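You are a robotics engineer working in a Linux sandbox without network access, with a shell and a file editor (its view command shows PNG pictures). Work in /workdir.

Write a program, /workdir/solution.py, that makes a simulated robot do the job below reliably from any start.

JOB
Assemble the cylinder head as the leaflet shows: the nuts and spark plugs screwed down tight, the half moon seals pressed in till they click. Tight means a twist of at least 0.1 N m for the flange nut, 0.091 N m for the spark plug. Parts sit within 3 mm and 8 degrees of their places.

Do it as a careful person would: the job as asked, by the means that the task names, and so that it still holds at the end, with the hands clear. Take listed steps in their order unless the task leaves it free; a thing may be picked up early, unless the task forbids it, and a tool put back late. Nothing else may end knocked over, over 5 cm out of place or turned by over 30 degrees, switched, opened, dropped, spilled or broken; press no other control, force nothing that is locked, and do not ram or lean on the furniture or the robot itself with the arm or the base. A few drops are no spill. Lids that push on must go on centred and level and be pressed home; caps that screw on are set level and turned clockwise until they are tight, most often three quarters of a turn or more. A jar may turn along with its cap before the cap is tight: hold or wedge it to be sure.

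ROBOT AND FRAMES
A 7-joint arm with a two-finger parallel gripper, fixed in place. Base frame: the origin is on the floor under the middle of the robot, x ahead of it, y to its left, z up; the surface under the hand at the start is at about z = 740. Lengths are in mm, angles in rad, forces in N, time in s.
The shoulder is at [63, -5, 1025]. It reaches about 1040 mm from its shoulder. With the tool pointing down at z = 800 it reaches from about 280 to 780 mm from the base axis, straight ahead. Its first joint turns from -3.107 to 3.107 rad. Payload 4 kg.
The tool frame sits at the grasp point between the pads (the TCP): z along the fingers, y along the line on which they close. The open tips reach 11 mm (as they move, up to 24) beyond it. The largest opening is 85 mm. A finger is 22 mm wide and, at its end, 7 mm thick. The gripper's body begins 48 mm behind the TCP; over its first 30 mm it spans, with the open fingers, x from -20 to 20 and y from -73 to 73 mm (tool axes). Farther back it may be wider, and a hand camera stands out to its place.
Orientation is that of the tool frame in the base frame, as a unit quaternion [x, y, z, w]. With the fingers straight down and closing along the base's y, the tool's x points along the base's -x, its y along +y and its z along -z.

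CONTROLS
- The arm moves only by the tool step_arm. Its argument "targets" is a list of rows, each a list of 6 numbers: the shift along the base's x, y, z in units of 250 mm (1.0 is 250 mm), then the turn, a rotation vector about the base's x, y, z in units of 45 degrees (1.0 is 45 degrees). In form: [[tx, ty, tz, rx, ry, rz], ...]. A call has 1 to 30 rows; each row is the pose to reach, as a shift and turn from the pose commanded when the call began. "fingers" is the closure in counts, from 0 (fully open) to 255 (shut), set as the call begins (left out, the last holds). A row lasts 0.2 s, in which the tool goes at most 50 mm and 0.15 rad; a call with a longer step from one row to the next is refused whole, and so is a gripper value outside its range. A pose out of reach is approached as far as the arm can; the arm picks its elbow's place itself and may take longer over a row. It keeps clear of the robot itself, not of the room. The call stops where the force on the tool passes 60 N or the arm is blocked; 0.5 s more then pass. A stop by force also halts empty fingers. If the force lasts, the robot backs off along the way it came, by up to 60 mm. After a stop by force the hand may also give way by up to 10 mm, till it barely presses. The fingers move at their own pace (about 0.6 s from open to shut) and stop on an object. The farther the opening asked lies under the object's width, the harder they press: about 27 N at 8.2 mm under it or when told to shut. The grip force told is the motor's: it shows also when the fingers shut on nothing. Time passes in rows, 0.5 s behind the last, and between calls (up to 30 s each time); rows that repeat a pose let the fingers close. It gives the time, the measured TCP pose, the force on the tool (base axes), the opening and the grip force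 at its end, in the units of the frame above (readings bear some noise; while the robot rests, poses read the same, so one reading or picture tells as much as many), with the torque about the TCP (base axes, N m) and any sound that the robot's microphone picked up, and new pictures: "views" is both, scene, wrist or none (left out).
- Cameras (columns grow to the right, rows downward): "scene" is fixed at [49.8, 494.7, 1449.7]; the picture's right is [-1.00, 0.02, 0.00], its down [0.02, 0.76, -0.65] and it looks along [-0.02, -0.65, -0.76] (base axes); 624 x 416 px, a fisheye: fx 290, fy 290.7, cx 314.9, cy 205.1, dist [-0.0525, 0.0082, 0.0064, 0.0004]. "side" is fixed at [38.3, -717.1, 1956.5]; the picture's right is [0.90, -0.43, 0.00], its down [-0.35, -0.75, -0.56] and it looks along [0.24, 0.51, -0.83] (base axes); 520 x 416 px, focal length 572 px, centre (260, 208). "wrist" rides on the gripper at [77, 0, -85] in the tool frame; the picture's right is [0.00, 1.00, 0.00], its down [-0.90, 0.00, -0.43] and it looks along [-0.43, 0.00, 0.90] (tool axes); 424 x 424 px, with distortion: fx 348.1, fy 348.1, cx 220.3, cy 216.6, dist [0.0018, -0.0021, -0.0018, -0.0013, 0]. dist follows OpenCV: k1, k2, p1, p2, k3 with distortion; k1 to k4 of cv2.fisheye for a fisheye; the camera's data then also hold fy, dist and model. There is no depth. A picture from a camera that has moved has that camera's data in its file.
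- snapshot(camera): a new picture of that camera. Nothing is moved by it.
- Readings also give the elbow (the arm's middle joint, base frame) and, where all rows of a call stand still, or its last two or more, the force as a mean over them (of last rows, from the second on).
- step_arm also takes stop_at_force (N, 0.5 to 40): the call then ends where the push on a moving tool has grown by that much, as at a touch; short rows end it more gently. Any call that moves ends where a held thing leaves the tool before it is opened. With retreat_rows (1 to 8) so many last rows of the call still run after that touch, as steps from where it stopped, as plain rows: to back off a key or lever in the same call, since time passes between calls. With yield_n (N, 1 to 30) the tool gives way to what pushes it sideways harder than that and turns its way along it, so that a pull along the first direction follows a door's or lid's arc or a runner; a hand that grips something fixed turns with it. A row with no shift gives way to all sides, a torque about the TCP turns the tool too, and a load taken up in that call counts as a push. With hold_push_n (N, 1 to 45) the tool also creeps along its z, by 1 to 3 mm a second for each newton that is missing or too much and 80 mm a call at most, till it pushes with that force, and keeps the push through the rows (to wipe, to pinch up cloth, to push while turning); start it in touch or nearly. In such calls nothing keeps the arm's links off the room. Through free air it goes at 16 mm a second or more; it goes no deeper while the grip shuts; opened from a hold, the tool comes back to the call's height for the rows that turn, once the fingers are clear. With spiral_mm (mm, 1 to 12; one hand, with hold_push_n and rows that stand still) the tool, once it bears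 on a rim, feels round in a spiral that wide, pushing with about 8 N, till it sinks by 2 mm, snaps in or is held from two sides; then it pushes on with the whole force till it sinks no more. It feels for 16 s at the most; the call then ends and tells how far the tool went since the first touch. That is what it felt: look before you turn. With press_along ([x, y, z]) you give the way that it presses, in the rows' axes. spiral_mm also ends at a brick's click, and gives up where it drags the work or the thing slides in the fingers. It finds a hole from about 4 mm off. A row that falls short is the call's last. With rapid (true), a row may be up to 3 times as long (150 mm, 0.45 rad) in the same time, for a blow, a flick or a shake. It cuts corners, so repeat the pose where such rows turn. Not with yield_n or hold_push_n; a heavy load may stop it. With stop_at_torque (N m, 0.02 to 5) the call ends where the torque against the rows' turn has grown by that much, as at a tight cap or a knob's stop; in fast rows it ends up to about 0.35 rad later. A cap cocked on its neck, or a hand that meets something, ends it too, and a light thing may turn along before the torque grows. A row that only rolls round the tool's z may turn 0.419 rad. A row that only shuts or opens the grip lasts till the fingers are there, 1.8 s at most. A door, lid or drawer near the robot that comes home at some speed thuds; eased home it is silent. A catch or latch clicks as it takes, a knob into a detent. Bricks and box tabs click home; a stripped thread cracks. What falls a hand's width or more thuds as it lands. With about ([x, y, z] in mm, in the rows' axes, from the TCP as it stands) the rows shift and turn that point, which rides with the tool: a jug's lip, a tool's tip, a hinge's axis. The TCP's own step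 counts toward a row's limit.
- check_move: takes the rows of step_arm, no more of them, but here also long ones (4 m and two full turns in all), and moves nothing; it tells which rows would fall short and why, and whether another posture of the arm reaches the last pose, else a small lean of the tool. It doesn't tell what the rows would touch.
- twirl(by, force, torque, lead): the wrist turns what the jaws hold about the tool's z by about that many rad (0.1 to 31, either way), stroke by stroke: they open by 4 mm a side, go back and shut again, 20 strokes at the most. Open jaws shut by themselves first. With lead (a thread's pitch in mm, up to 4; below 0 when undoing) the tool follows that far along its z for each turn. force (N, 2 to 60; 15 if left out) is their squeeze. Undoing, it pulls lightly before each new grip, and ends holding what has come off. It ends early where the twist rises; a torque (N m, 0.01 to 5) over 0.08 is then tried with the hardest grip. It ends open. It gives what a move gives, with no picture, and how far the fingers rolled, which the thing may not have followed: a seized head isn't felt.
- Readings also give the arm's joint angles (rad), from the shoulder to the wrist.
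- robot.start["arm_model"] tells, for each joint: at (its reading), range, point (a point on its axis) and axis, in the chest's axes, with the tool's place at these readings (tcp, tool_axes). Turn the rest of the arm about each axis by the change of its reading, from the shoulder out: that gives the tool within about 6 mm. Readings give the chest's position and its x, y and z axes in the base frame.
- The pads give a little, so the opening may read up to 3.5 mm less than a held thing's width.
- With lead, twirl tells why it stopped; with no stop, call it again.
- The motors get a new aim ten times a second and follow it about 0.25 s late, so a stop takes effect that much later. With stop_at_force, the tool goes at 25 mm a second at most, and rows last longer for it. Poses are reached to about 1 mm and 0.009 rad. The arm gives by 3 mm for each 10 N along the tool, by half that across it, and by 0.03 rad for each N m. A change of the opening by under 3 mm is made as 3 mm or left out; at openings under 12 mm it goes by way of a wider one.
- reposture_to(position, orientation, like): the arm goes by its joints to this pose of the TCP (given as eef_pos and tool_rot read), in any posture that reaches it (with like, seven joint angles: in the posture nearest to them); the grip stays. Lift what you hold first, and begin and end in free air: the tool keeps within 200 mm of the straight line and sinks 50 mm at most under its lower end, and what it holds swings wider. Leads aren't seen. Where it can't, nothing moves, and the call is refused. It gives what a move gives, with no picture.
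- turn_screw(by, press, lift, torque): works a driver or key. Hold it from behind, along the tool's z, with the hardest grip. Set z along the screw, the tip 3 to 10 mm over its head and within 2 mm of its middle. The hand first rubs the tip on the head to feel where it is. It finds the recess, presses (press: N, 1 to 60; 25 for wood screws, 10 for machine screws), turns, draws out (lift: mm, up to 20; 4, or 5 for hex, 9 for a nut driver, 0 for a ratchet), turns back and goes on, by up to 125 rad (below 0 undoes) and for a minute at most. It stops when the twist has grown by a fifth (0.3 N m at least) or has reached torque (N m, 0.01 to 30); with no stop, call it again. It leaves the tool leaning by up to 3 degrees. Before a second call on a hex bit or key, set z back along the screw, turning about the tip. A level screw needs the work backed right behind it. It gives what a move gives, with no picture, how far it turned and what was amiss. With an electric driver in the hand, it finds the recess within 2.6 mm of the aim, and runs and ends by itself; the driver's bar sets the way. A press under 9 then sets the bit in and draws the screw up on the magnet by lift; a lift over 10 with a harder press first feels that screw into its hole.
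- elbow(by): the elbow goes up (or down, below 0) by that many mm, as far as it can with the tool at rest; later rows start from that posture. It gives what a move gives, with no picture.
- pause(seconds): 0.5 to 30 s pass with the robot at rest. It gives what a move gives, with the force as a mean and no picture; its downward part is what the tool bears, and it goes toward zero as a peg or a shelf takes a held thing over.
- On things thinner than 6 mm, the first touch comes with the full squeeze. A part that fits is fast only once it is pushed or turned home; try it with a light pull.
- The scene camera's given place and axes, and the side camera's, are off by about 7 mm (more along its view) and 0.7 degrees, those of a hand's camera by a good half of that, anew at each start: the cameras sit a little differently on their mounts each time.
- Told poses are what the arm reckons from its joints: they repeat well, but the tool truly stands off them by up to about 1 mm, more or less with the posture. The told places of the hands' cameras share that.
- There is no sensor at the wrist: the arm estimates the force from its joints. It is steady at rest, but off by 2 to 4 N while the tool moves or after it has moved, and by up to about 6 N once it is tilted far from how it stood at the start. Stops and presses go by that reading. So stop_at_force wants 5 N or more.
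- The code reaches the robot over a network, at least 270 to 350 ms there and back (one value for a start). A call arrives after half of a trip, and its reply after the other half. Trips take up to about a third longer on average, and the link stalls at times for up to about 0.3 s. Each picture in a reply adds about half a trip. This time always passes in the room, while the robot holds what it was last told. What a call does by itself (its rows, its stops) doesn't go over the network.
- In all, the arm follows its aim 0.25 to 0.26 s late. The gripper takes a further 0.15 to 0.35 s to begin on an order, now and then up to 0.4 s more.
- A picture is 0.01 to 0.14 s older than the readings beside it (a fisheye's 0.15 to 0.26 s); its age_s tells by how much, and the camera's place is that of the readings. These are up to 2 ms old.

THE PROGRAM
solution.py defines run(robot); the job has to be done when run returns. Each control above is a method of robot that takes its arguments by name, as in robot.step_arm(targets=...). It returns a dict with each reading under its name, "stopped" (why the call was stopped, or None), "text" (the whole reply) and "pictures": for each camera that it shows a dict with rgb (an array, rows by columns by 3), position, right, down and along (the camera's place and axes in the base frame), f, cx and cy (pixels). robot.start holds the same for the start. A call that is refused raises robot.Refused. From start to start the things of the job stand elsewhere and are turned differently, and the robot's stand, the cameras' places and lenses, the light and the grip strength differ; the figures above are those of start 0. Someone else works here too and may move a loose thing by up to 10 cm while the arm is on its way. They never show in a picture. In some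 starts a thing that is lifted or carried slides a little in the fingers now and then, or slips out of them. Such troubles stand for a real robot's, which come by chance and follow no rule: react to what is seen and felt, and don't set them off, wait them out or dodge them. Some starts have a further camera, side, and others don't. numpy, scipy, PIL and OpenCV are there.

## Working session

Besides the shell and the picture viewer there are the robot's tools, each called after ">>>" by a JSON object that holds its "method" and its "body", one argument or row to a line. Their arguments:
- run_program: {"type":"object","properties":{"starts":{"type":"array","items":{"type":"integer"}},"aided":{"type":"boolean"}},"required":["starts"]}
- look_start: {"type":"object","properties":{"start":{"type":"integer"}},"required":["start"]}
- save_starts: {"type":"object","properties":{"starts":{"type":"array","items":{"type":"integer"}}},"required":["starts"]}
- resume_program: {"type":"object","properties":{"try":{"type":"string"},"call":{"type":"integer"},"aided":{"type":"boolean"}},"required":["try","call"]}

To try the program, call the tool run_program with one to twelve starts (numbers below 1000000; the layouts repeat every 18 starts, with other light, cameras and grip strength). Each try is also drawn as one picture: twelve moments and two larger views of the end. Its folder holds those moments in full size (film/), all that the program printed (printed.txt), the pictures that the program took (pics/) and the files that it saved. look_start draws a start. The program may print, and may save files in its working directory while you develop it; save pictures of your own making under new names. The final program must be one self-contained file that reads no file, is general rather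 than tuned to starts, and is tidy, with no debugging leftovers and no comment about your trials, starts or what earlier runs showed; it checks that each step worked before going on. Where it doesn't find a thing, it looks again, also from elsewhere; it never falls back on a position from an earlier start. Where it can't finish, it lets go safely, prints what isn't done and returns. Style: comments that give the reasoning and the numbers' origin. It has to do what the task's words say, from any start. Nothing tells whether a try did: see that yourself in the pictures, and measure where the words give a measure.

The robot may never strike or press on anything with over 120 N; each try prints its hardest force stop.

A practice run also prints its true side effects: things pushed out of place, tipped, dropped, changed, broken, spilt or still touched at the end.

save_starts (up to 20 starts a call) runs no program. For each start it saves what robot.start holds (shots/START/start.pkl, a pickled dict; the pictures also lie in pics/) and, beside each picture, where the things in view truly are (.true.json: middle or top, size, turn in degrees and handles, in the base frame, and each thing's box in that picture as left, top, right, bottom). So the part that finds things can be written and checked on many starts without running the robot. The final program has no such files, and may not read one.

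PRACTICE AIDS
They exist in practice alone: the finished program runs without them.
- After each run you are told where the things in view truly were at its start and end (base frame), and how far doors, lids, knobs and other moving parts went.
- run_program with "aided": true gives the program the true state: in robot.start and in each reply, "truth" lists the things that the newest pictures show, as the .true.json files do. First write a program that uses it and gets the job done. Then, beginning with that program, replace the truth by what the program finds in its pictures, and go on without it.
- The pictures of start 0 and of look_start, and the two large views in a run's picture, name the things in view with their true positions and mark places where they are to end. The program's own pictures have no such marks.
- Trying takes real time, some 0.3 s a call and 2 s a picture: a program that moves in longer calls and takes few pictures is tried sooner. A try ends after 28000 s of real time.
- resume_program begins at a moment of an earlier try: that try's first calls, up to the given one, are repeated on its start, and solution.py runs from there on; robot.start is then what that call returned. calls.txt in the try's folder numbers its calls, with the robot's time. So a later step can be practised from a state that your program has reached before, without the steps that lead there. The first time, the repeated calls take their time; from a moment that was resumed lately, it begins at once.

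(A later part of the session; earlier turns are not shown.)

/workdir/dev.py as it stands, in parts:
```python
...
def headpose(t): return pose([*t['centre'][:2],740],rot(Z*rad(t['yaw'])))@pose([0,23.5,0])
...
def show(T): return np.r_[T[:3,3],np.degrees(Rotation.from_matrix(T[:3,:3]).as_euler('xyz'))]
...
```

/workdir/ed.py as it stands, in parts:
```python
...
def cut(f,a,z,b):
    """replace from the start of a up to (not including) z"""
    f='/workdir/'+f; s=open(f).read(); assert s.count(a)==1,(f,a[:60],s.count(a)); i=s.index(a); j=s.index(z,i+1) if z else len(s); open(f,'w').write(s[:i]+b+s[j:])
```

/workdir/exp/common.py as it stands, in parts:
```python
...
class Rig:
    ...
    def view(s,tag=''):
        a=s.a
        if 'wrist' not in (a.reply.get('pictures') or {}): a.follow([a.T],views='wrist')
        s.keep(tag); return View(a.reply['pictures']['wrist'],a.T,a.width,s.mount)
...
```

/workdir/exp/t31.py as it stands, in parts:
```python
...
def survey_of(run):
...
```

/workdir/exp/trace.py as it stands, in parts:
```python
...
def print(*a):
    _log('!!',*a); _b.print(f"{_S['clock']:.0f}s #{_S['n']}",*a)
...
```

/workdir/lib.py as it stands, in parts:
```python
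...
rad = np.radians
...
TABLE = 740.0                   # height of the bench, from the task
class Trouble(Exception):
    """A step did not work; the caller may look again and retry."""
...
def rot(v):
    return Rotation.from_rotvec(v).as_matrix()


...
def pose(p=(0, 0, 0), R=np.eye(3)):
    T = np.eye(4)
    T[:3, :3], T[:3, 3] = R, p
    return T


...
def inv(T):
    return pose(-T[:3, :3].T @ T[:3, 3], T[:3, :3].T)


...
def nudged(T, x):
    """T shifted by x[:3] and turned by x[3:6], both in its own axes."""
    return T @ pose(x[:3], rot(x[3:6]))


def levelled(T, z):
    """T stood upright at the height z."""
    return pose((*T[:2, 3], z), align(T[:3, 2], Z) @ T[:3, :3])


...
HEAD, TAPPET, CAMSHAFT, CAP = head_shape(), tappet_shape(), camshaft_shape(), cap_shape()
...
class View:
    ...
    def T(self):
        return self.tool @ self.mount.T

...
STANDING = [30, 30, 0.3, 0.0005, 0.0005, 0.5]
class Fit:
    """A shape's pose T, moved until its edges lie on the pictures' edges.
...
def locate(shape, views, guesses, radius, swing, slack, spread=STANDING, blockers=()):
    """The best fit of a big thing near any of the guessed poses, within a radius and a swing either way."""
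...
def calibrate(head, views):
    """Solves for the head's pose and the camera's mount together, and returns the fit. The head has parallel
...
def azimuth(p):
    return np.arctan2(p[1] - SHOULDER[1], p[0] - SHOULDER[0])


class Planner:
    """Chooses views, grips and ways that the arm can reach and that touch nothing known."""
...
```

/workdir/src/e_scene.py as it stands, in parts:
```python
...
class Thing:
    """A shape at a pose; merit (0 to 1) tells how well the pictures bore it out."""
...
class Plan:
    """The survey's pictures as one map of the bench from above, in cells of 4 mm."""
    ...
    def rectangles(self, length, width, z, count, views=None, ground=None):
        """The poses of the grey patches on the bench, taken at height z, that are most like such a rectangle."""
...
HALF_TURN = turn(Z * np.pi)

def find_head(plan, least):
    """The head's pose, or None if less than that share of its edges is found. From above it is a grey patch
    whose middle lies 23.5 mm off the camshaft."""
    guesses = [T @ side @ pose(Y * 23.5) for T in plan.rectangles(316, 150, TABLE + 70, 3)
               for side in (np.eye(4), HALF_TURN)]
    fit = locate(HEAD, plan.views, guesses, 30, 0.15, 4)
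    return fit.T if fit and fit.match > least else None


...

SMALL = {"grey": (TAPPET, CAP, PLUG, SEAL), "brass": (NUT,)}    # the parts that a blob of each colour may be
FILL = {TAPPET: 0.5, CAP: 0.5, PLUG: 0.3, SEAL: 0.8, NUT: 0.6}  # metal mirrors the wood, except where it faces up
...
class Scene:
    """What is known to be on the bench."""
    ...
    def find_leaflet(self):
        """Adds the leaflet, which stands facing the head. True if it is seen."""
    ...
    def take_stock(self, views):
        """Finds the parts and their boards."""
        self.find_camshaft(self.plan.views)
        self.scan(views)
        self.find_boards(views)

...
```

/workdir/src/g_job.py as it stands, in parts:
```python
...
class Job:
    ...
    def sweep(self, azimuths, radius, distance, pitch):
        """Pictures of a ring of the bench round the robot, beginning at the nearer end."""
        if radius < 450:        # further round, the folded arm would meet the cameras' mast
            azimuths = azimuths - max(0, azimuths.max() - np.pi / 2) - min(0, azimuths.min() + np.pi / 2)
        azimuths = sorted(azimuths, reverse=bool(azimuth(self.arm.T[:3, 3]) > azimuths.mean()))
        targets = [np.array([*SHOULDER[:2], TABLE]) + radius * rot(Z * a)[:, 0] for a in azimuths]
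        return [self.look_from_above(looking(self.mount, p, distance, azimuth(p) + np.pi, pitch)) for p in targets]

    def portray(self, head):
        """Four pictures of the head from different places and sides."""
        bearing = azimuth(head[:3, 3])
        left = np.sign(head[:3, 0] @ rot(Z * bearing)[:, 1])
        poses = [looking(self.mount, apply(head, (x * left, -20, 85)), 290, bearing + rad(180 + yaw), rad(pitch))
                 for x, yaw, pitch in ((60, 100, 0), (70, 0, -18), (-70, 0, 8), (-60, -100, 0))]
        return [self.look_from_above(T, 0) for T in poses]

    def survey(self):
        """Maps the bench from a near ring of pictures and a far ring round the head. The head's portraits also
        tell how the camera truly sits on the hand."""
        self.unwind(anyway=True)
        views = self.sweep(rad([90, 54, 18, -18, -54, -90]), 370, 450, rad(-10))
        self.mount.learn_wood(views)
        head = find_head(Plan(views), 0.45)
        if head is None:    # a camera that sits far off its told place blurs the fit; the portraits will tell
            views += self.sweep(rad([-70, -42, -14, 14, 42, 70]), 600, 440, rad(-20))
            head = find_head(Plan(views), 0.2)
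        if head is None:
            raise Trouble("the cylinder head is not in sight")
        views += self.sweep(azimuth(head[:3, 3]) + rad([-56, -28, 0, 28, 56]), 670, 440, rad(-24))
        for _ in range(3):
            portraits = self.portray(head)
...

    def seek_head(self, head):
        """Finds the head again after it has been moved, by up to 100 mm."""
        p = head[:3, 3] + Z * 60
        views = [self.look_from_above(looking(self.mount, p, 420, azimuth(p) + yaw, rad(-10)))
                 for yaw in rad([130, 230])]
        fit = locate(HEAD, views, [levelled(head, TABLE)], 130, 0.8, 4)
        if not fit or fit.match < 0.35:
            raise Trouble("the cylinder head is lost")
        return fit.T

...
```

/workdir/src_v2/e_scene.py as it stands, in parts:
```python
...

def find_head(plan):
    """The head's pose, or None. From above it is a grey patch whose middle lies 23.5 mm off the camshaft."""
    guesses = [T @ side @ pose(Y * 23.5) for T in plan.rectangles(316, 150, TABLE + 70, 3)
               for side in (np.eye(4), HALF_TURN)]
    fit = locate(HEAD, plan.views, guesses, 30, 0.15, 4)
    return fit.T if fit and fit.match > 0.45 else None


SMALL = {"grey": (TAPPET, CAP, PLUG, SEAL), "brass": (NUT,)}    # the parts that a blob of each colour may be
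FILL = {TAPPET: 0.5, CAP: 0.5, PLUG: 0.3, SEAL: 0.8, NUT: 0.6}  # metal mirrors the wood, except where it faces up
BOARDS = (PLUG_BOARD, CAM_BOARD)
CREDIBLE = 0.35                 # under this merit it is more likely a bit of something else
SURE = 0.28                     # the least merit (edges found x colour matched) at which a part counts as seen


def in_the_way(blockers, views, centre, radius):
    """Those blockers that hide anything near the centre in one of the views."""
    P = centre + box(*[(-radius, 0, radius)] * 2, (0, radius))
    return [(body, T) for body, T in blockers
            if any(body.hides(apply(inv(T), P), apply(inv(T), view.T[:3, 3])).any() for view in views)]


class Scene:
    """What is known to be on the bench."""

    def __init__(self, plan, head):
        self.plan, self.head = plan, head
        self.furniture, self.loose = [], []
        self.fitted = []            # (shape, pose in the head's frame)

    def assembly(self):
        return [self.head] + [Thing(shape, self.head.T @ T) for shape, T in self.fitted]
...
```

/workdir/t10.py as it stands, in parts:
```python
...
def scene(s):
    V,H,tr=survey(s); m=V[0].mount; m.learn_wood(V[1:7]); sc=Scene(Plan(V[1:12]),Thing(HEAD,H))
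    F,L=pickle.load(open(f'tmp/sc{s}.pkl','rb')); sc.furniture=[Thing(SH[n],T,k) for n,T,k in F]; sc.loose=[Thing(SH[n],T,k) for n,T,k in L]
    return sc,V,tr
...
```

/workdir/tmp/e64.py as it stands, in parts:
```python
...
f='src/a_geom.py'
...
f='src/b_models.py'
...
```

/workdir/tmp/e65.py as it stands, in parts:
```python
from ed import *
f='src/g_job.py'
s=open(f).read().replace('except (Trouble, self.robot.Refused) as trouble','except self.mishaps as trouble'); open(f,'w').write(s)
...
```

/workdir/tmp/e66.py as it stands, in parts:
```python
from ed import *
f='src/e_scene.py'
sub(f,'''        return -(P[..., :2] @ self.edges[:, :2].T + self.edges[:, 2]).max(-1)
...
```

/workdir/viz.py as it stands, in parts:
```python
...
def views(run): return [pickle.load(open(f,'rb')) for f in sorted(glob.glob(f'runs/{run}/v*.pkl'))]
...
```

```bash
cd /workdir && cat > exp/t52.py <<'EOF'
# calibration variants against the mount's error
import sys; sys.path.insert(0,'exp')
from t31 import *
def settle(T,views):
    for reach in [(10, 6, 4, 2)] * 2 + [(3, 2, 2)]:
        fit = Fit(HEAD, levelled(T, TABLE), views, STANDING, reach, calibrate=True); T = fit.T
    return fit
def cal2(head,views):
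    """each view alone first"""
    mount=views[0].mount
    best=None
    for rnd in range(3):
        seen=[locate(HEAD,[v],[levelled(head,TABLE)],24,0.03,2) for v in views]
        # head_i - head = R_i(:2,:2) e
        A=np.vstack([np.c_[np.eye(2),-v.T[:2,:2]] for v in views]); b=np.concatenate([f.T[:2,3] for f in seen])
        x=np.linalg.lstsq(A,b,rcond=None)[0]
        mount.T=mount.T@pose([*x[2:],0]); head=pose((*x[:2],TABLE),max(seen,key=lambda f:f.match).T[:3,:3])
        fit=settle(head,views); head=fit.T
        print('      ',[round(float(f.match),2) for f in seen],(A@x-b).round(1),x[2:].round(1),round(fit.match,2))
        if best and fit.match<best[0].match+0.01: break
        best=fit,mount.T
    fit,mount.T=best
    return fit
rng=np.random.default_rng(int(sys.argv[1]))
for run in sys.argv[2:]:
    V,tr=survey_of(run); m=V[0].mount
    H=headpose([t for t in tr if t['name']=='cylinder head'][0])
    ref=calibrate(H,V[-4:]); M=m.T.copy()
    for k in range(6):
        e=rng.normal(size=6)*[5,5,11,0.011,0.011,0.011]
        m.told=m.T=nudged(M,e)
        G=H@pose([*rng.normal(size=2)*7,0],rot(Z*rng.normal()*0.012))
        t0=time.time(); fit=cal2(G,V[-4:])
        print(run,np.r_[e[:3],np.degrees(e[3:])].round(1),show(inv(H)@G)[[0,1,5]],'cal',round(fit.match,2),'/',round(ref.match,2),show(inv(M)@m.T),f'{time.time()-t0:.0f}s',flush=True)
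EOF
(timeout 550 ./py exp/t52.py 1 037_start31 036_start18 024_start26 > tmp/o1.txt 2>&1 &  timeout 550 ./py exp/t52.py 2 036_start23 037_start28 024_start25 > tmp/o2.txt 2>&1; wait); cat tmp/o1.txt tmp/o2.txt
```

```text
       [0.65, 0.69, 0.64, 0.67] [ 0.1  0.  -0.6  0.2  0.5 -0.1 -0.  -0.1] [-4.5 -9.4] 0.74
       [0.73, 0.74, 0.72, 0.76] [ 0.1  0.   0.1 -0.1 -0.2  0.2 -0.  -0.1] [-0.  -0.1] 0.74
037_start31 [ 1.7  4.1  3.6 -0.8  0.6  0.3] [-3.76  4.07  0.25] cal 0.74 / 0.74 [ 0.18  0.02 -0.02  0.01 -0.02  0.07] 3s
       [0.68, 0.7, 0.68, 0.7] [ 0.2  0.3 -1.7  0.1  1.3 -0.1  0.2 -0.3] [-1.2 -4.7] 0.74
       [0.73, 0.74, 0.72, 0.76] [ 0.1  0.   0.  -0.1 -0.2  0.2  0.  -0.1] [-0. -0.] 0.74
037_start31 [ 1.5  0.1  6.  -0.5 -0.1 -0.3] [ 4.19  0.28 -0.2 ] cal 0.74 / 0.74 [ 0.14  0.   -0.01  0.   -0.02  0.05] 4s
       [0.66, 0.68, 0.63, 0.71] [ 0.1 -0.2  0.5  0.2 -0.5  0.1 -0.2 -0.1] [0.2 0.4] 0.74
       [0.73, 0.74, 0.72, 0.76] [ 0.1 -0.   0.1 -0.1 -0.2  0.2 -0.  -0.1] [ 0.  -0.1] 0.74
037_start31 [-3.9 -1.3  0.1 -0.2  0.8  0.6] [-18.98 -13.22  -0.12] cal 0.74 / 0.74 [ 0.14  0.03 -0.01  0.01 -0.02  0.08] 2s
       [0.52, 0.61, 0.51, 0.51] [ 0.2  0.4 -1.  -0.1  0.5 -0.   0.3 -0.3] [5.5 4.3] 0.74
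       [0.73, 0.74, 0.72, 0.76] [ 0.1  0.   0.1 -0.1 -0.2  0.2 -0.  -0.1] [ 0. -0.] 0.74
037_start31 [-2.1  1.1  2.4  1.3 -0.7 -0.2] [14.3   4.53  0.46] cal 0.74 / 0.74 [ 0.19  0.09 -0.03  0.02 -0.03  0.06] 3s
       [0.66, 0.71, 0.61, 0.31] [-1.7 -0.2  0.4 -0.9  1.2 -0.6  0.1  1.7] [7.6 9.2] 0.74
       [0.73, 0.74, 0.72, 0.76] [ 0.1  0.   0.1 -0.1 -0.2  0.2  0.  -0.1] [ 0. -0.] 0.74
037_start31 [-2.6 -8.2  1.8  0.1 -0.8 -0.4] [-0.5  -6.61 -0.07] cal 0.74 / 0.74 [ 0.17 -0.02 -0.    0.   -0.03  0.05] 5s
       [0.68, 0.63, 0.67, 0.74] [-0.2 -0.2  1.3 -0.4 -1.   0.3 -0.1  0.3] [-3.2  3.9] 0.74
       [0.73, 0.74, 0.72, 0.76] [ 0.1  0.   0.1 -0.1 -0.2  0.2 -0.  -0.1] [-0. -0.] 0.74
037_start31 [ 0.5  0.2 -5.6  0.4  0.6  0.2] [-5.73  5.12 -0.34] cal 0.74 / 0.74 [ 0.14  0.06 -0.04  0.01 -0.02  0.07] 5s
       [0.26, 0.26, 0.26, 0.27] [-0.9 -2.3  1.7  1.1  1.2 -0.2 -2.   1.3] [-2.   6.1] 0.63
       [0.6, 0.61, 0.62, 0.67] [-0.1  0.1 -0.  -0.1  0.1  0.   0.1  0.1] [-0.  -0.1] 0.63
036_start18 [ 4.4 -5.4 10.1 -0.  -0.8 -0.2] [ 0.38  1.91 -0.68] cal 0.63 / 0.63 [ 0.13 -0.01  0.03  0.   -0.02  0.02] 2s
       [0.57, 0.55, 0.6, 0.65] [-0.8  0.3  0.1 -0.8  0.3 -0.3  0.4  0.8] [2.5 1.9] 0.63
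       [0.6, 0.62, 0.62, 0.67] [-0.2  0.1 -0.2 -0.2  0.2 -0.   0.1  0.1] [-0.  -0.1] 0.63
036_start18 [-5.5  1.  -5.1  0.1  0.5 -1. ] [ 1.78  8.57 -0.2 ] cal 0.63 / 0.63 [-0.35  0.08 -0.08  0.01  0.05 -0.12] 3s
       [0.6, 0.56, 0.59, 0.59] [-0.3  0.8 -2.1 -0.7  1.6 -0.2  0.7 -0. ] [ 4.6 -2.6] 0.63
       [0.6, 0.62, 0.62, 0.67] [-0.1  0.1 -0.1 -0.2  0.2 -0.   0.1  0.1] [-0.  -0.1] 0.63
036_start18 [-4.1  3.8  2.8  0.6 -0.2 -0.9] [-0.77 -3.12  0.53] cal 0.63 / 0.63 [-0.21  0.1  -0.06  0.01  0.03 -0.09] 4s
       [0.5, 0.23, 0.55, 0.61] [ 0.1  0.1  0.7  0.9 -0.9 -1.   0.1 -0. ] [-3.7 16.6] 0.63
       [0.6, 0.62, 0.62, 0.67] [-0.1  0.1 -0.1 -0.2  0.1  0.   0.1  0.1] [-0.  -0.1] 0.63
036_start18 [  1.   -8.2 -13.1   0.6   0.4  -0.4] [-0.01  3.12  0.32] cal 0.63 / 0.63 [-0.15  0.05 -0.05  0.01  0.03 -0.05] 4s
       [0.6, 0.6, 0.62, 0.66] [-1.   0.5 -1.4 -1.   1.9 -0.2  0.5  0.8] [-8.6 -1.7] 0.63
       [0.6, 0.62, 0.62, 0.67] [-0.2  0.1 -0.2 -0.2  0.3 -0.   0.1  0.1] [-0.  -0.1] 0.63
036_start18 [ 4.4  1.3 -1.  -0.2  0.7 -1.4] [-0.97  0.23 -0.98] cal 0.63 / 0.63 [-0.32  0.06 -0.08  0.01  0.05 -0.14] 3s
       [0.39, 0.37, 0.33, 0.34] [-0.7  0.7  0.5 -0.8 -0.6 -0.5  0.9  0.6] [-2.8  1.3] 0.63
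       [0.6, 0.62, 0.62, 0.67] [-0.1  0.  -0.  -0.1  0.   0.   0.1  0.1] [-0.  -0.1] 0.63
036_start18 [ 1.7 -3.3  9.5 -0.1  0.4  0.8] [ 2.68 -6.13 -1.04] cal 0.63 / 0.63 [ 0.1   0.01  0.04  0.   -0.01  0.06] 1s
       [0.54, 0.5, 0.49, 0.6] [ 0.3 -0.7  1.8  1.8 -1.4 -1.2 -0.7  0.1] [-7.8  4.3] 0.6
       [0.59, 0.66, 0.53, 0.63] [ 0.  -0.1  0.1 -0.  -0.   0.1 -0.1  0. ] [0. 0.] 0.6
024_start26 [ 8.8 -0.6 -7.6  0.1 -0.1  0.5] [ 0.24  0.1  -0.49] cal 0.6 / 0.6 [ 0.35  0.01  0.04  0.   -0.06  0.1 ] 3s
       [0.2, 0.24, 0.22, 0.2] [-3.3 -3.8  4.2 -0.8  2.2  0.5 -3.1  4. ] [ 2.  14.6] 0.6
       [0.59, 0.65, 0.53, 0.63] [-0.1 -0.1  0.  -0.2  0.2  0.1 -0.1  0.1] [0. 0.] 0.6
024_start26 [ 2.3 -5.2  7.3  1.  -1.  -1.6] [ 4.32 17.84 -0.69] cal 0.6 / 0.6 [-0.02  0.06 -0.02  0.01 -0.01 -0.07] 5s
       [0.23, 0.28, 0.25, 0.25] [-1.   2.4 -1.7  0.7  0.1 -3.7  2.5  0.6] [10.1 -6.2] 0.6
       [0.59, 0.65, 0.53, 0.63] [-0.  -0.1  0.1 -0.1  0.   0.1 -0.1  0. ] [0. 0.] 0.6
024_start26 [-6.3  2.9 -9.2 -0.3 -0.2  0.3] [-2.84  1.95 -0.12] cal 0.6 / 0.6 [ 0.1   0.01  0.    0.   -0.02  0.04] 3s
       [0.24, 0.3, 0.25, 0.31] [-1.2  2.3 -1.9  0.6  0.6 -3.7  2.5  0.8] [10.   1.1] 0.6
       [0.59, 0.66, 0.53, 0.63] [-0.1 -0.1  0.  -0.1  0.1  0.1 -0.1  0.1] [0. 0.] 0.6
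024_start26 [ -4.2  -1.6 -10.5   0.   -0.7  -0.7] [10.2  -0.37 -0.04] cal 0.6 / 0.6 [ 0.01 -0.   -0.03 -0.   -0.01 -0.03] 3s
       [0.57, 0.63, 0.53, 0.63] [-0.5 -0.1 -0.1 -0.4  0.7  0.  -0.   0.5] [-4.   4.3] 0.6
       [0.59, 0.66, 0.53, 0.63] [-0.1 -0.1  0.  -0.1  0.1  0.1 -0.1  0.1] [0. 0.] 0.6
024_start26 [ 2.6 -2.1 -2.5  0.3  0.2 -0.7] [ 5.83 -4.13 -0.73] cal 0.6 / 0.6 [-0.02  0.03 -0.02  0.01 -0.   -0.04] 2s
       [0.19, 0.28, 0.19, 0.28] [-0.7 -1.3  0.4 -4.   1.5  4.8 -1.2  0.6] [4.4 0.9] 0.6
       [0.59, 0.66, 0.53, 0.63] [-0.1 -0.1 -0.  -0.2  0.2  0.1 -0.   0.1] [0. 0.] 0.6
024_start26 [-4.5 -2.  17.9 -0.7  0.1 -1.3] [-0.01  6.3  -0.16] cal 0.6 / 0.6 [-0.23 -0.05  0.01 -0.01  0.03 -0.1 ] 3s
       [0.38, 0.49, 0.39, 0.36] [ 1.   0.   0.6  0.4 -1.6  0.5 -0.  -0.9] [-6.7 -4.9] 0.7
       [0.69, 0.72, 0.65, 0.74] [-0.   0.   0.1  0.  -0.1 -0.1  0.1  0. ] [-0. -0.] 0.7
036_start23 [ 0.9 -2.6 -4.5 -1.5  1.1  0.7] [-2.28  5.42  0.19] cal 0.7 / 0.7 [-0.01 -0.03  0.   -0.01  0.01  0.02] 5s
       [0.64, 0.69, 0.6, 0.71] [-0.1 -0.3  1.5 -0.3 -1.3  0.3 -0.1  0.3] [ 5.6 -4.2] 0.7
       [0.69, 0.72, 0.65, 0.74] [-0.   0.   0.1  0.  -0.2 -0.1  0.1  0. ] [ 0. -0.] 0.7
036_start23 [-2.8  4.9 -3.4 -0.2 -0.5  0.3] [-0.69  3.82 -0.42] cal 0.7 / 0.7 [ 0.07  0.05 -0.02  0.01 -0.01  0.02] 4s
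       [0.22, 0.47, 0.21, 0.28] [-0.5 -2.1  2.9 -1.3 -0.6  2.4 -1.8  1. ] [-1.4  7.8] 0.7
       [0.69, 0.72, 0.65, 0.74] [-0.   0.   0.1  0.  -0.1 -0.1  0.1  0. ] [ 0. -0.] 0.7
036_start23 [ 0.6 -4.5  9.3  0.1  0.2  0.3] [-7.08  5.48  1.41] cal 0.7 / 0.7 [ 0.03  0.01  0.01  0.   -0.    0.01] 3s
       [0.54, 0.2, 0.33, 0.48] [-1.3 -0.6  4.4  1.1 -3.1 -2.  -0.   1.5] [ 9.2 16.5] 0.7
       [0.69, 0.72, 0.65, 0.74] [-0.   0.   0.1  0.  -0.2 -0.1  0.   0. ] [0. 0.] 0.7
036_start23 [ -8.2  -8.6 -16.6   0.5   0.1   0.7] [5.06 1.47 0.2 ] cal 0.7 / 0.7 [ 0.02  0.02 -0.02  0.01 -0.    0.02] 3s
       [0.22, 0.26, 0.33, 0.23] [ 2.1  0.9 -0.3  4.2 -2.3 -2.9  0.5 -2.2] [ 0.6 -9.5] 0.7
       [0.69, 0.72, 0.65, 0.74] [ 0.   0.   0.2  0.1 -0.2 -0.1  0.  -0. ] [ 0. -0.] 0.7
036_start23 [ -0.8   4.3 -12.4  -0.3   0.2   1.1] [-5.35 -7.55 -0.39] cal 0.7 / 0.7 [ 0.18  0.04 -0.01  0.01 -0.03  0.08] 3s
       [0.39, 0.31, 0.3, 0.4] [ 1.4  0.  -2.7 -0.7  1.7  2.2 -0.4 -1.5] [-8.7 -7.4] 0.7
       [0.69, 0.72, 0.65, 0.74] [-0.   0.   0.1  0.1 -0.2 -0.1  0.   0. ] [-0. -0.] 0.7
036_start23 [ 4.8 -1.2 14.6 -1.2  0.7  0.7] [-9.93  1.08  0.84] cal 0.7 / 0.7 [ 0.1  -0.03  0.05 -0.01 -0.01  0.04] 5s
       [0.24, 0.24, 0.26, 0.28] [-2.2 -4.2  4.6 -2.8  1.3  4.1 -3.7  2.9] [ 2.6 -0.1] 0.77
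       [0.78, 0.78, 0.72, 0.8] [ 0.   0.1  0.1  0.  -0.2 -0.1  0.1 -0. ] [ 0. -0.] 0.77
037_start28 [ 0.4  5.  26.1  0.2 -0.2 -0.5] [ 4.54 -1.38 -0.12] cal 0.77 / 0.77 [-0.07  0.03  0.01  0.    0.01 -0.02] 2s
       [0.25, 0.32, 0.27, 0.4] [-0.6  2.3 -3.   0.5  1.4 -2.9  2.3  0.1] [  9.1 -12.3] 0.77
       [0.78, 0.79, 0.72, 0.8] [ 0.1  0.1  0.2  0.1 -0.3 -0.2  0.1 -0.1] [ 0. -0.] 0.77
037_start28 [ -0.5   3.2 -11.7  -1.   -1.5   0.8] [ 0.52 10.57 -0.01] cal 0.77 / 0.77 [ 0.3  -0.03  0.01 -0.   -0.05  0.09] 5s
       [0.73, 0.74, 0.67, 0.73] [ 0.8 -0.2  1.4  1.5 -1.9 -0.8 -0.2 -0.5] [ 7.3 -5.6] 0.77
       [0.78, 0.79, 0.72, 0.8] [ 0.1  0.1  0.1  0.1 -0.3 -0.2  0.1 -0.1] [ 0. -0.] 0.77
037_start28 [-3.7  2.4 -0.8 -0.8 -0.6  1.1] [ 2.48  2.91 -0.19] cal 0.77 / 0.77 [ 0.21 -0.02  0.02 -0.   -0.03  0.09] 3s
       [0.74, 0.77, 0.68, 0.78] [-0.4 -0.1  0.4 -0.4  0.   0.1 -0.1  0.4] [ 3.6 -5.6] 0.77
       [0.78, 0.79, 0.72, 0.8] [-0.   0.1  0.1 -0.  -0.2 -0.1  0.1  0. ] [ 0. -0.] 0.77
037_start28 [-3.4  4.5 -1.2 -0.5 -0.1 -0.6] [ 1.33  7.9  -0.57] cal 0.77 / 0.77 [-0.18  0.04 -0.04 -0.    0.03 -0.05] 3s
       [0.75, 0.76, 0.68, 0.77] [ 0.1  0.1 -0.1  0.  -0.  -0.1  0.1 -0.1] [-6.4  0.4] 0.77
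       [0.78, 0.78, 0.72, 0.8] [ 0.   0.1  0.1  0.1 -0.3 -0.1  0.1 -0. ] [ 0. -0.] 0.77
037_start28 [ 7.1 -3.3  1.7 -0.5 -0.1  0. ] [-3.04 -4.92 -0.47] cal 0.77 / 0.77 [ 0.1  -0.03  0.02 -0.01 -0.01  0.03] 5s
       [0.75, 0.74, 0.67, 0.75] [ 0.1  0.   0.7  0.6 -0.8 -0.6  0.  -0. ] [ 1.7 10. ] 0.77
       [0.78, 0.78, 0.72, 0.8] [ 0.   0.1  0.1  0.  -0.2 -0.1  0.1 -0. ] [ 0. -0.] 0.77
037_start28 [-4.1 -7.9 -2.9  0.3  0.6  0.4] [17.2   2.23 -0.31] cal 0.77 / 0.77 [-0.04 -0.01 -0.   -0.    0.01  0.01] 4s
       [0.49, 0.33, 0.42, 0.43] [-0.7  0.9 -2.8 -0.6  2.7 -0.7  0.7  0.4] [-11.1   0.5] 0.75
       [0.72, 0.77, 0.75, 0.75] [-0.1  0.1 -0.1 -0.4  0.   0.1  0.2  0.1] [-0. -0.] 0.75
024_start25 [ 9.4 -5.2 10.7 -0.6  0.2 -1.2] [ 6.29 -1.11 -0.67] cal 0.75 / 0.75 [-0.1  -0.06  0.04 -0.01  0.02 -0.07] 6s
       [0.71, 0.78, 0.69, 0.72] [-0.2  0.1 -0.1 -0.4  0.2  0.2  0.1  0.2] [-8.3 -6. ] 0.75
       [0.72, 0.77, 0.75, 0.75] [-0.1  0.1  0.  -0.3 -0.1  0.1  0.1  0.1] [ 0.  -0.1] 0.75
024_start25 [ 8.4  3.8  0.5 -0.5 -0.  -0.1] [ 5.07  5.59 -0.46] cal 0.75 / 0.75 [ 0.15 -0.08  0.03 -0.01 -0.02  0.03] 3s
       [0.22, 0.33, 0.35, 0.3] [ 1.1  1.6 -1.3  2.5 -1.  -2.7  1.2 -1.4] [ 3.7 -1.6] 0.75
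       [0.72, 0.77, 0.75, 0.75] [-0.1  0.1  0.1 -0.3 -0.1  0.1  0.1  0.1] [ 0. -0.] 0.75
024_start25 [ -2.7  -2.7 -14.8  -0.4  -0.1   0.4] [ 9.24 -5.66  0.38] cal 0.75 / 0.75 [ 0.15 -0.09  0.01 -0.01 -0.02  0.04] 5s
       [0.66, 0.7, 0.62, 0.66] [-0.2  0.3 -0.4 -0.6  0.3  0.2  0.3  0.1] [ 4.9 -8.7] 0.75
       [0.72, 0.77, 0.75, 0.75] [-0.1  0.1 -0.  -0.3 -0.   0.1  0.1  0.1] [ 0.  -0.1] 0.75
024_start25 [-2.2 10.4 -0.5  0.3 -0.6 -0.5] [ 1.41 -2.69  0.24] cal 0.75 / 0.75 [-0.03  0.01 -0.01 -0.    0.   -0.02] 4s
       [0.57, 0.31, 0.55, 0.59] [-0.2 -0.4  2.9 -1.1 -2.7  1.1 -0.   0.4] [9.3 5.2] 0.75
       [0.71, 0.77, 0.75, 0.75] [-0.1  0.1  0.1 -0.3 -0.1  0.1  0.1  0.1] [ 0.  -0.1] 0.75
024_start25 [-7.8  3.3 -9.9  1.1 -0.2  0.7] [-9.76  3.   -0.61] cal 0.75 / 0.75 [ 0.14 -0.   -0.    0.01 -0.02  0.05] 1s
       [0.67, 0.73, 0.71, 0.72] [-0.3 -0.2  1.2 -0.5 -0.9  0.4 -0.1  0.3] [0.5 2. ] 0.75
       [0.72, 0.77, 0.75, 0.75] [-0.1  0.1  0.  -0.3 -0.1  0.1  0.1  0.1] [ 0.  -0.1] 0.75
024_start25 [-2.4  0.1 -3.5  0.2  0.5  0.4] [-0.61 -9.54 -0.55] cal 0.75 / 0.75 [ 0.04 -0.05  0.01 -0.01 -0.    0.02] 1s
```

```bash
cd /workdir && cat > tmp/e1.py <<'EOF'
from ed import *
cut('src/e_scene.py','def find_head(plan, least):','SMALL = {"grey"','''def find_head(plan):
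    """The best fit of the head, if any. From above it is a grey patch whose middle lies 23.5 mm off the camshaft."""
    guesses = [T @ side @ pose(Y * 23.5) for T in plan.rectangles(316, 150, TABLE + 70, 3)
               for side in (np.eye(4), HALF_TURN)]
    return locate(HEAD, plan.views, guesses, 30, 0.15, 4)


def calibrate(head, views):
    """Solves for the camera's mount and returns the head's pose; None if the pictures don't agree on it.

    The head has parallel edges 6 to 8 mm apart, to which a joint fit can lock on wrongly. So it is first sought
    in each picture alone: seen from different sides, a camera off its place puts it in different places."""
    mount = views[0].mount
    for _ in range(4):
        alone = [locate(HEAD, [view], [levelled(head, TABLE)], 24, 0.03, 2) for view in views]
        if not all(alone):
            break
        places = np.array([fit.T[:2, 3] for fit in alone])
        if np.ptp(places, axis=0).max() < 1.5 and mount.T is not mount.told:
            if np.mean([fit.match for fit in alone]) > 0.4:
                return head
        x = np.linalg.lstsq(np.vstack([np.c_[np.eye(2), -view.T[:2, :2]] for view in views]), places.ravel(),
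                            rcond=None)[0]
        mount.T, head = mount.T @ pose((*x[2:], 0)), pose((*x[:2], TABLE), head[:3, :3])
        for reach in [(10, 6, 4, 2)] * 2 + [(3, 2, 2)]:
            head = Fit(HEAD, levelled(head, TABLE), views, STANDING, reach, calibrate=True).T
    mount.T = mount.told
    return None


''')
cut('src/g_job.py','        head = find_head(Plan(views), 0.45)','    def seek_head(self, head):','''        fit = find_head(Plan(views))
        if not fit or fit.match < 0.45:     # a wrong place reaches 0.37
            views += self.sweep(rad([-70, -42, -14, 14, 42, 70]), 600, 440, rad(-20))
            fit = find_head(Plan(views))
        if not fit:
            raise Trouble("the cylinder head is not in sight")
        guess = fit.T
        views += self.sweep(azimuth(guess[:3, 3]) + rad([-56, -28, 0, 28, 56]), 670, 440, rad(-24))
        for _ in range(3):
            portraits = self.portray(guess)
            head = calibrate(guess, portraits)
            if head is not None:
                break
            guess = self.seek_head(guess)
        else:
            raise Trouble("the cylinder head could not be measured")
        self.scene = Scene(Plan(views), Thing(HEAD, head))
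        if not self.scene.find_leaflet():
            views += self.sweep(azimuth(head[:3, 3]) + rad([-36, -12, 12, 36]), 760, 500, rad(-15))
            self.scene = Scene(Plan(views), Thing(HEAD, head))
            self.scene.find_leaflet()
        self.planner = Planner(self.scene, self.mount)
        self.scene.take_stock(views + portraits)
        self.before = head, portraits

''')
EOF
cat ed.py; ./py tmp/e1.py && sed -n 126,162p src/e_scene.py
```

```text
def sub(f,a,b):
    f='/workdir/'+f; s=open(f).read(); assert s.count(a)==1,(f,a[:60],s.count(a)); open(f,'w').write(s.replace(a,b))
def cut(f,a,z,b):
    """replace from the start of a up to (not including) z"""
    f='/workdir/'+f; s=open(f).read(); assert s.count(a)==1,(f,a[:60],s.count(a)); i=s.index(a); j=s.index(z,i+1) if z else len(s); open(f,'w').write(s[:i]+b+s[j:])
HALF_TURN = turn(Z * np.pi)


def find_head(plan):
    """The best fit of the head, if any. From above it is a grey patch whose middle lies 23.5 mm off the camshaft."""
    guesses = [T @ side @ pose(Y * 23.5) for T in plan.rectangles(316, 150, TABLE + 70, 3)
               for side in (np.eye(4), HALF_TURN)]
    return locate(HEAD, plan.views, guesses, 30, 0.15, 4)


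def calibrate(head, views):
    """Solves for the camera's mount and returns the head's pose; None if the pictures don't agree on it.

    The head has parallel edges 6 to 8 mm apart, to which a joint fit can lock on wrongly. So it is first sought
    in each picture alone: seen from different sides, a camera off its place puts it in different places."""
    mount = views[0].mount
    for _ in range(4):
        alone = [locate(HEAD, [view], [levelled(head, TABLE)], 24, 0.03, 2) for view in views]
        if not all(alone):
            break
        places = np.array([fit.T[:2, 3] for fit in alone])
        if np.ptp(places, axis=0).max() < 1.5 and mount.T is not mount.told:
            if np.mean([fit.match for fit in alone]) > 0.4:
                return head
        x = np.linalg.lstsq(np.vstack([np.c_[np.eye(2), -view.T[:2, :2]] for view in views]), places.ravel(),
                            rcond=None)[0]
        mount.T, head = mount.T @ pose((*x[2:], 0)), pose((*x[:2], TABLE), head[:3, :3])
        for reach in [(10, 6, 4, 2)] * 2 + [(3, 2, 2)]:
            head = Fit(HEAD, levelled(head, TABLE), views, STANDING, reach, calibrate=True).T
    mount.T = mount.told
    return None


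SMALL = {"grey": (TAPPET, CAP, PLUG, SEAL), "brass": (NUT,)}    # the parts that a blob of each colour may be
FILL = {TAPPET: 0.5, CAP: 0.5, PLUG: 0.3, SEAL: 0.8, NUT: 0.6}  # metal mirrors the wood, except where it faces up
BOARDS = (PLUG_BOARD, CAM_BOARD)
# A part's merit is the share of its edges that were found, times how well its colour matched.
```

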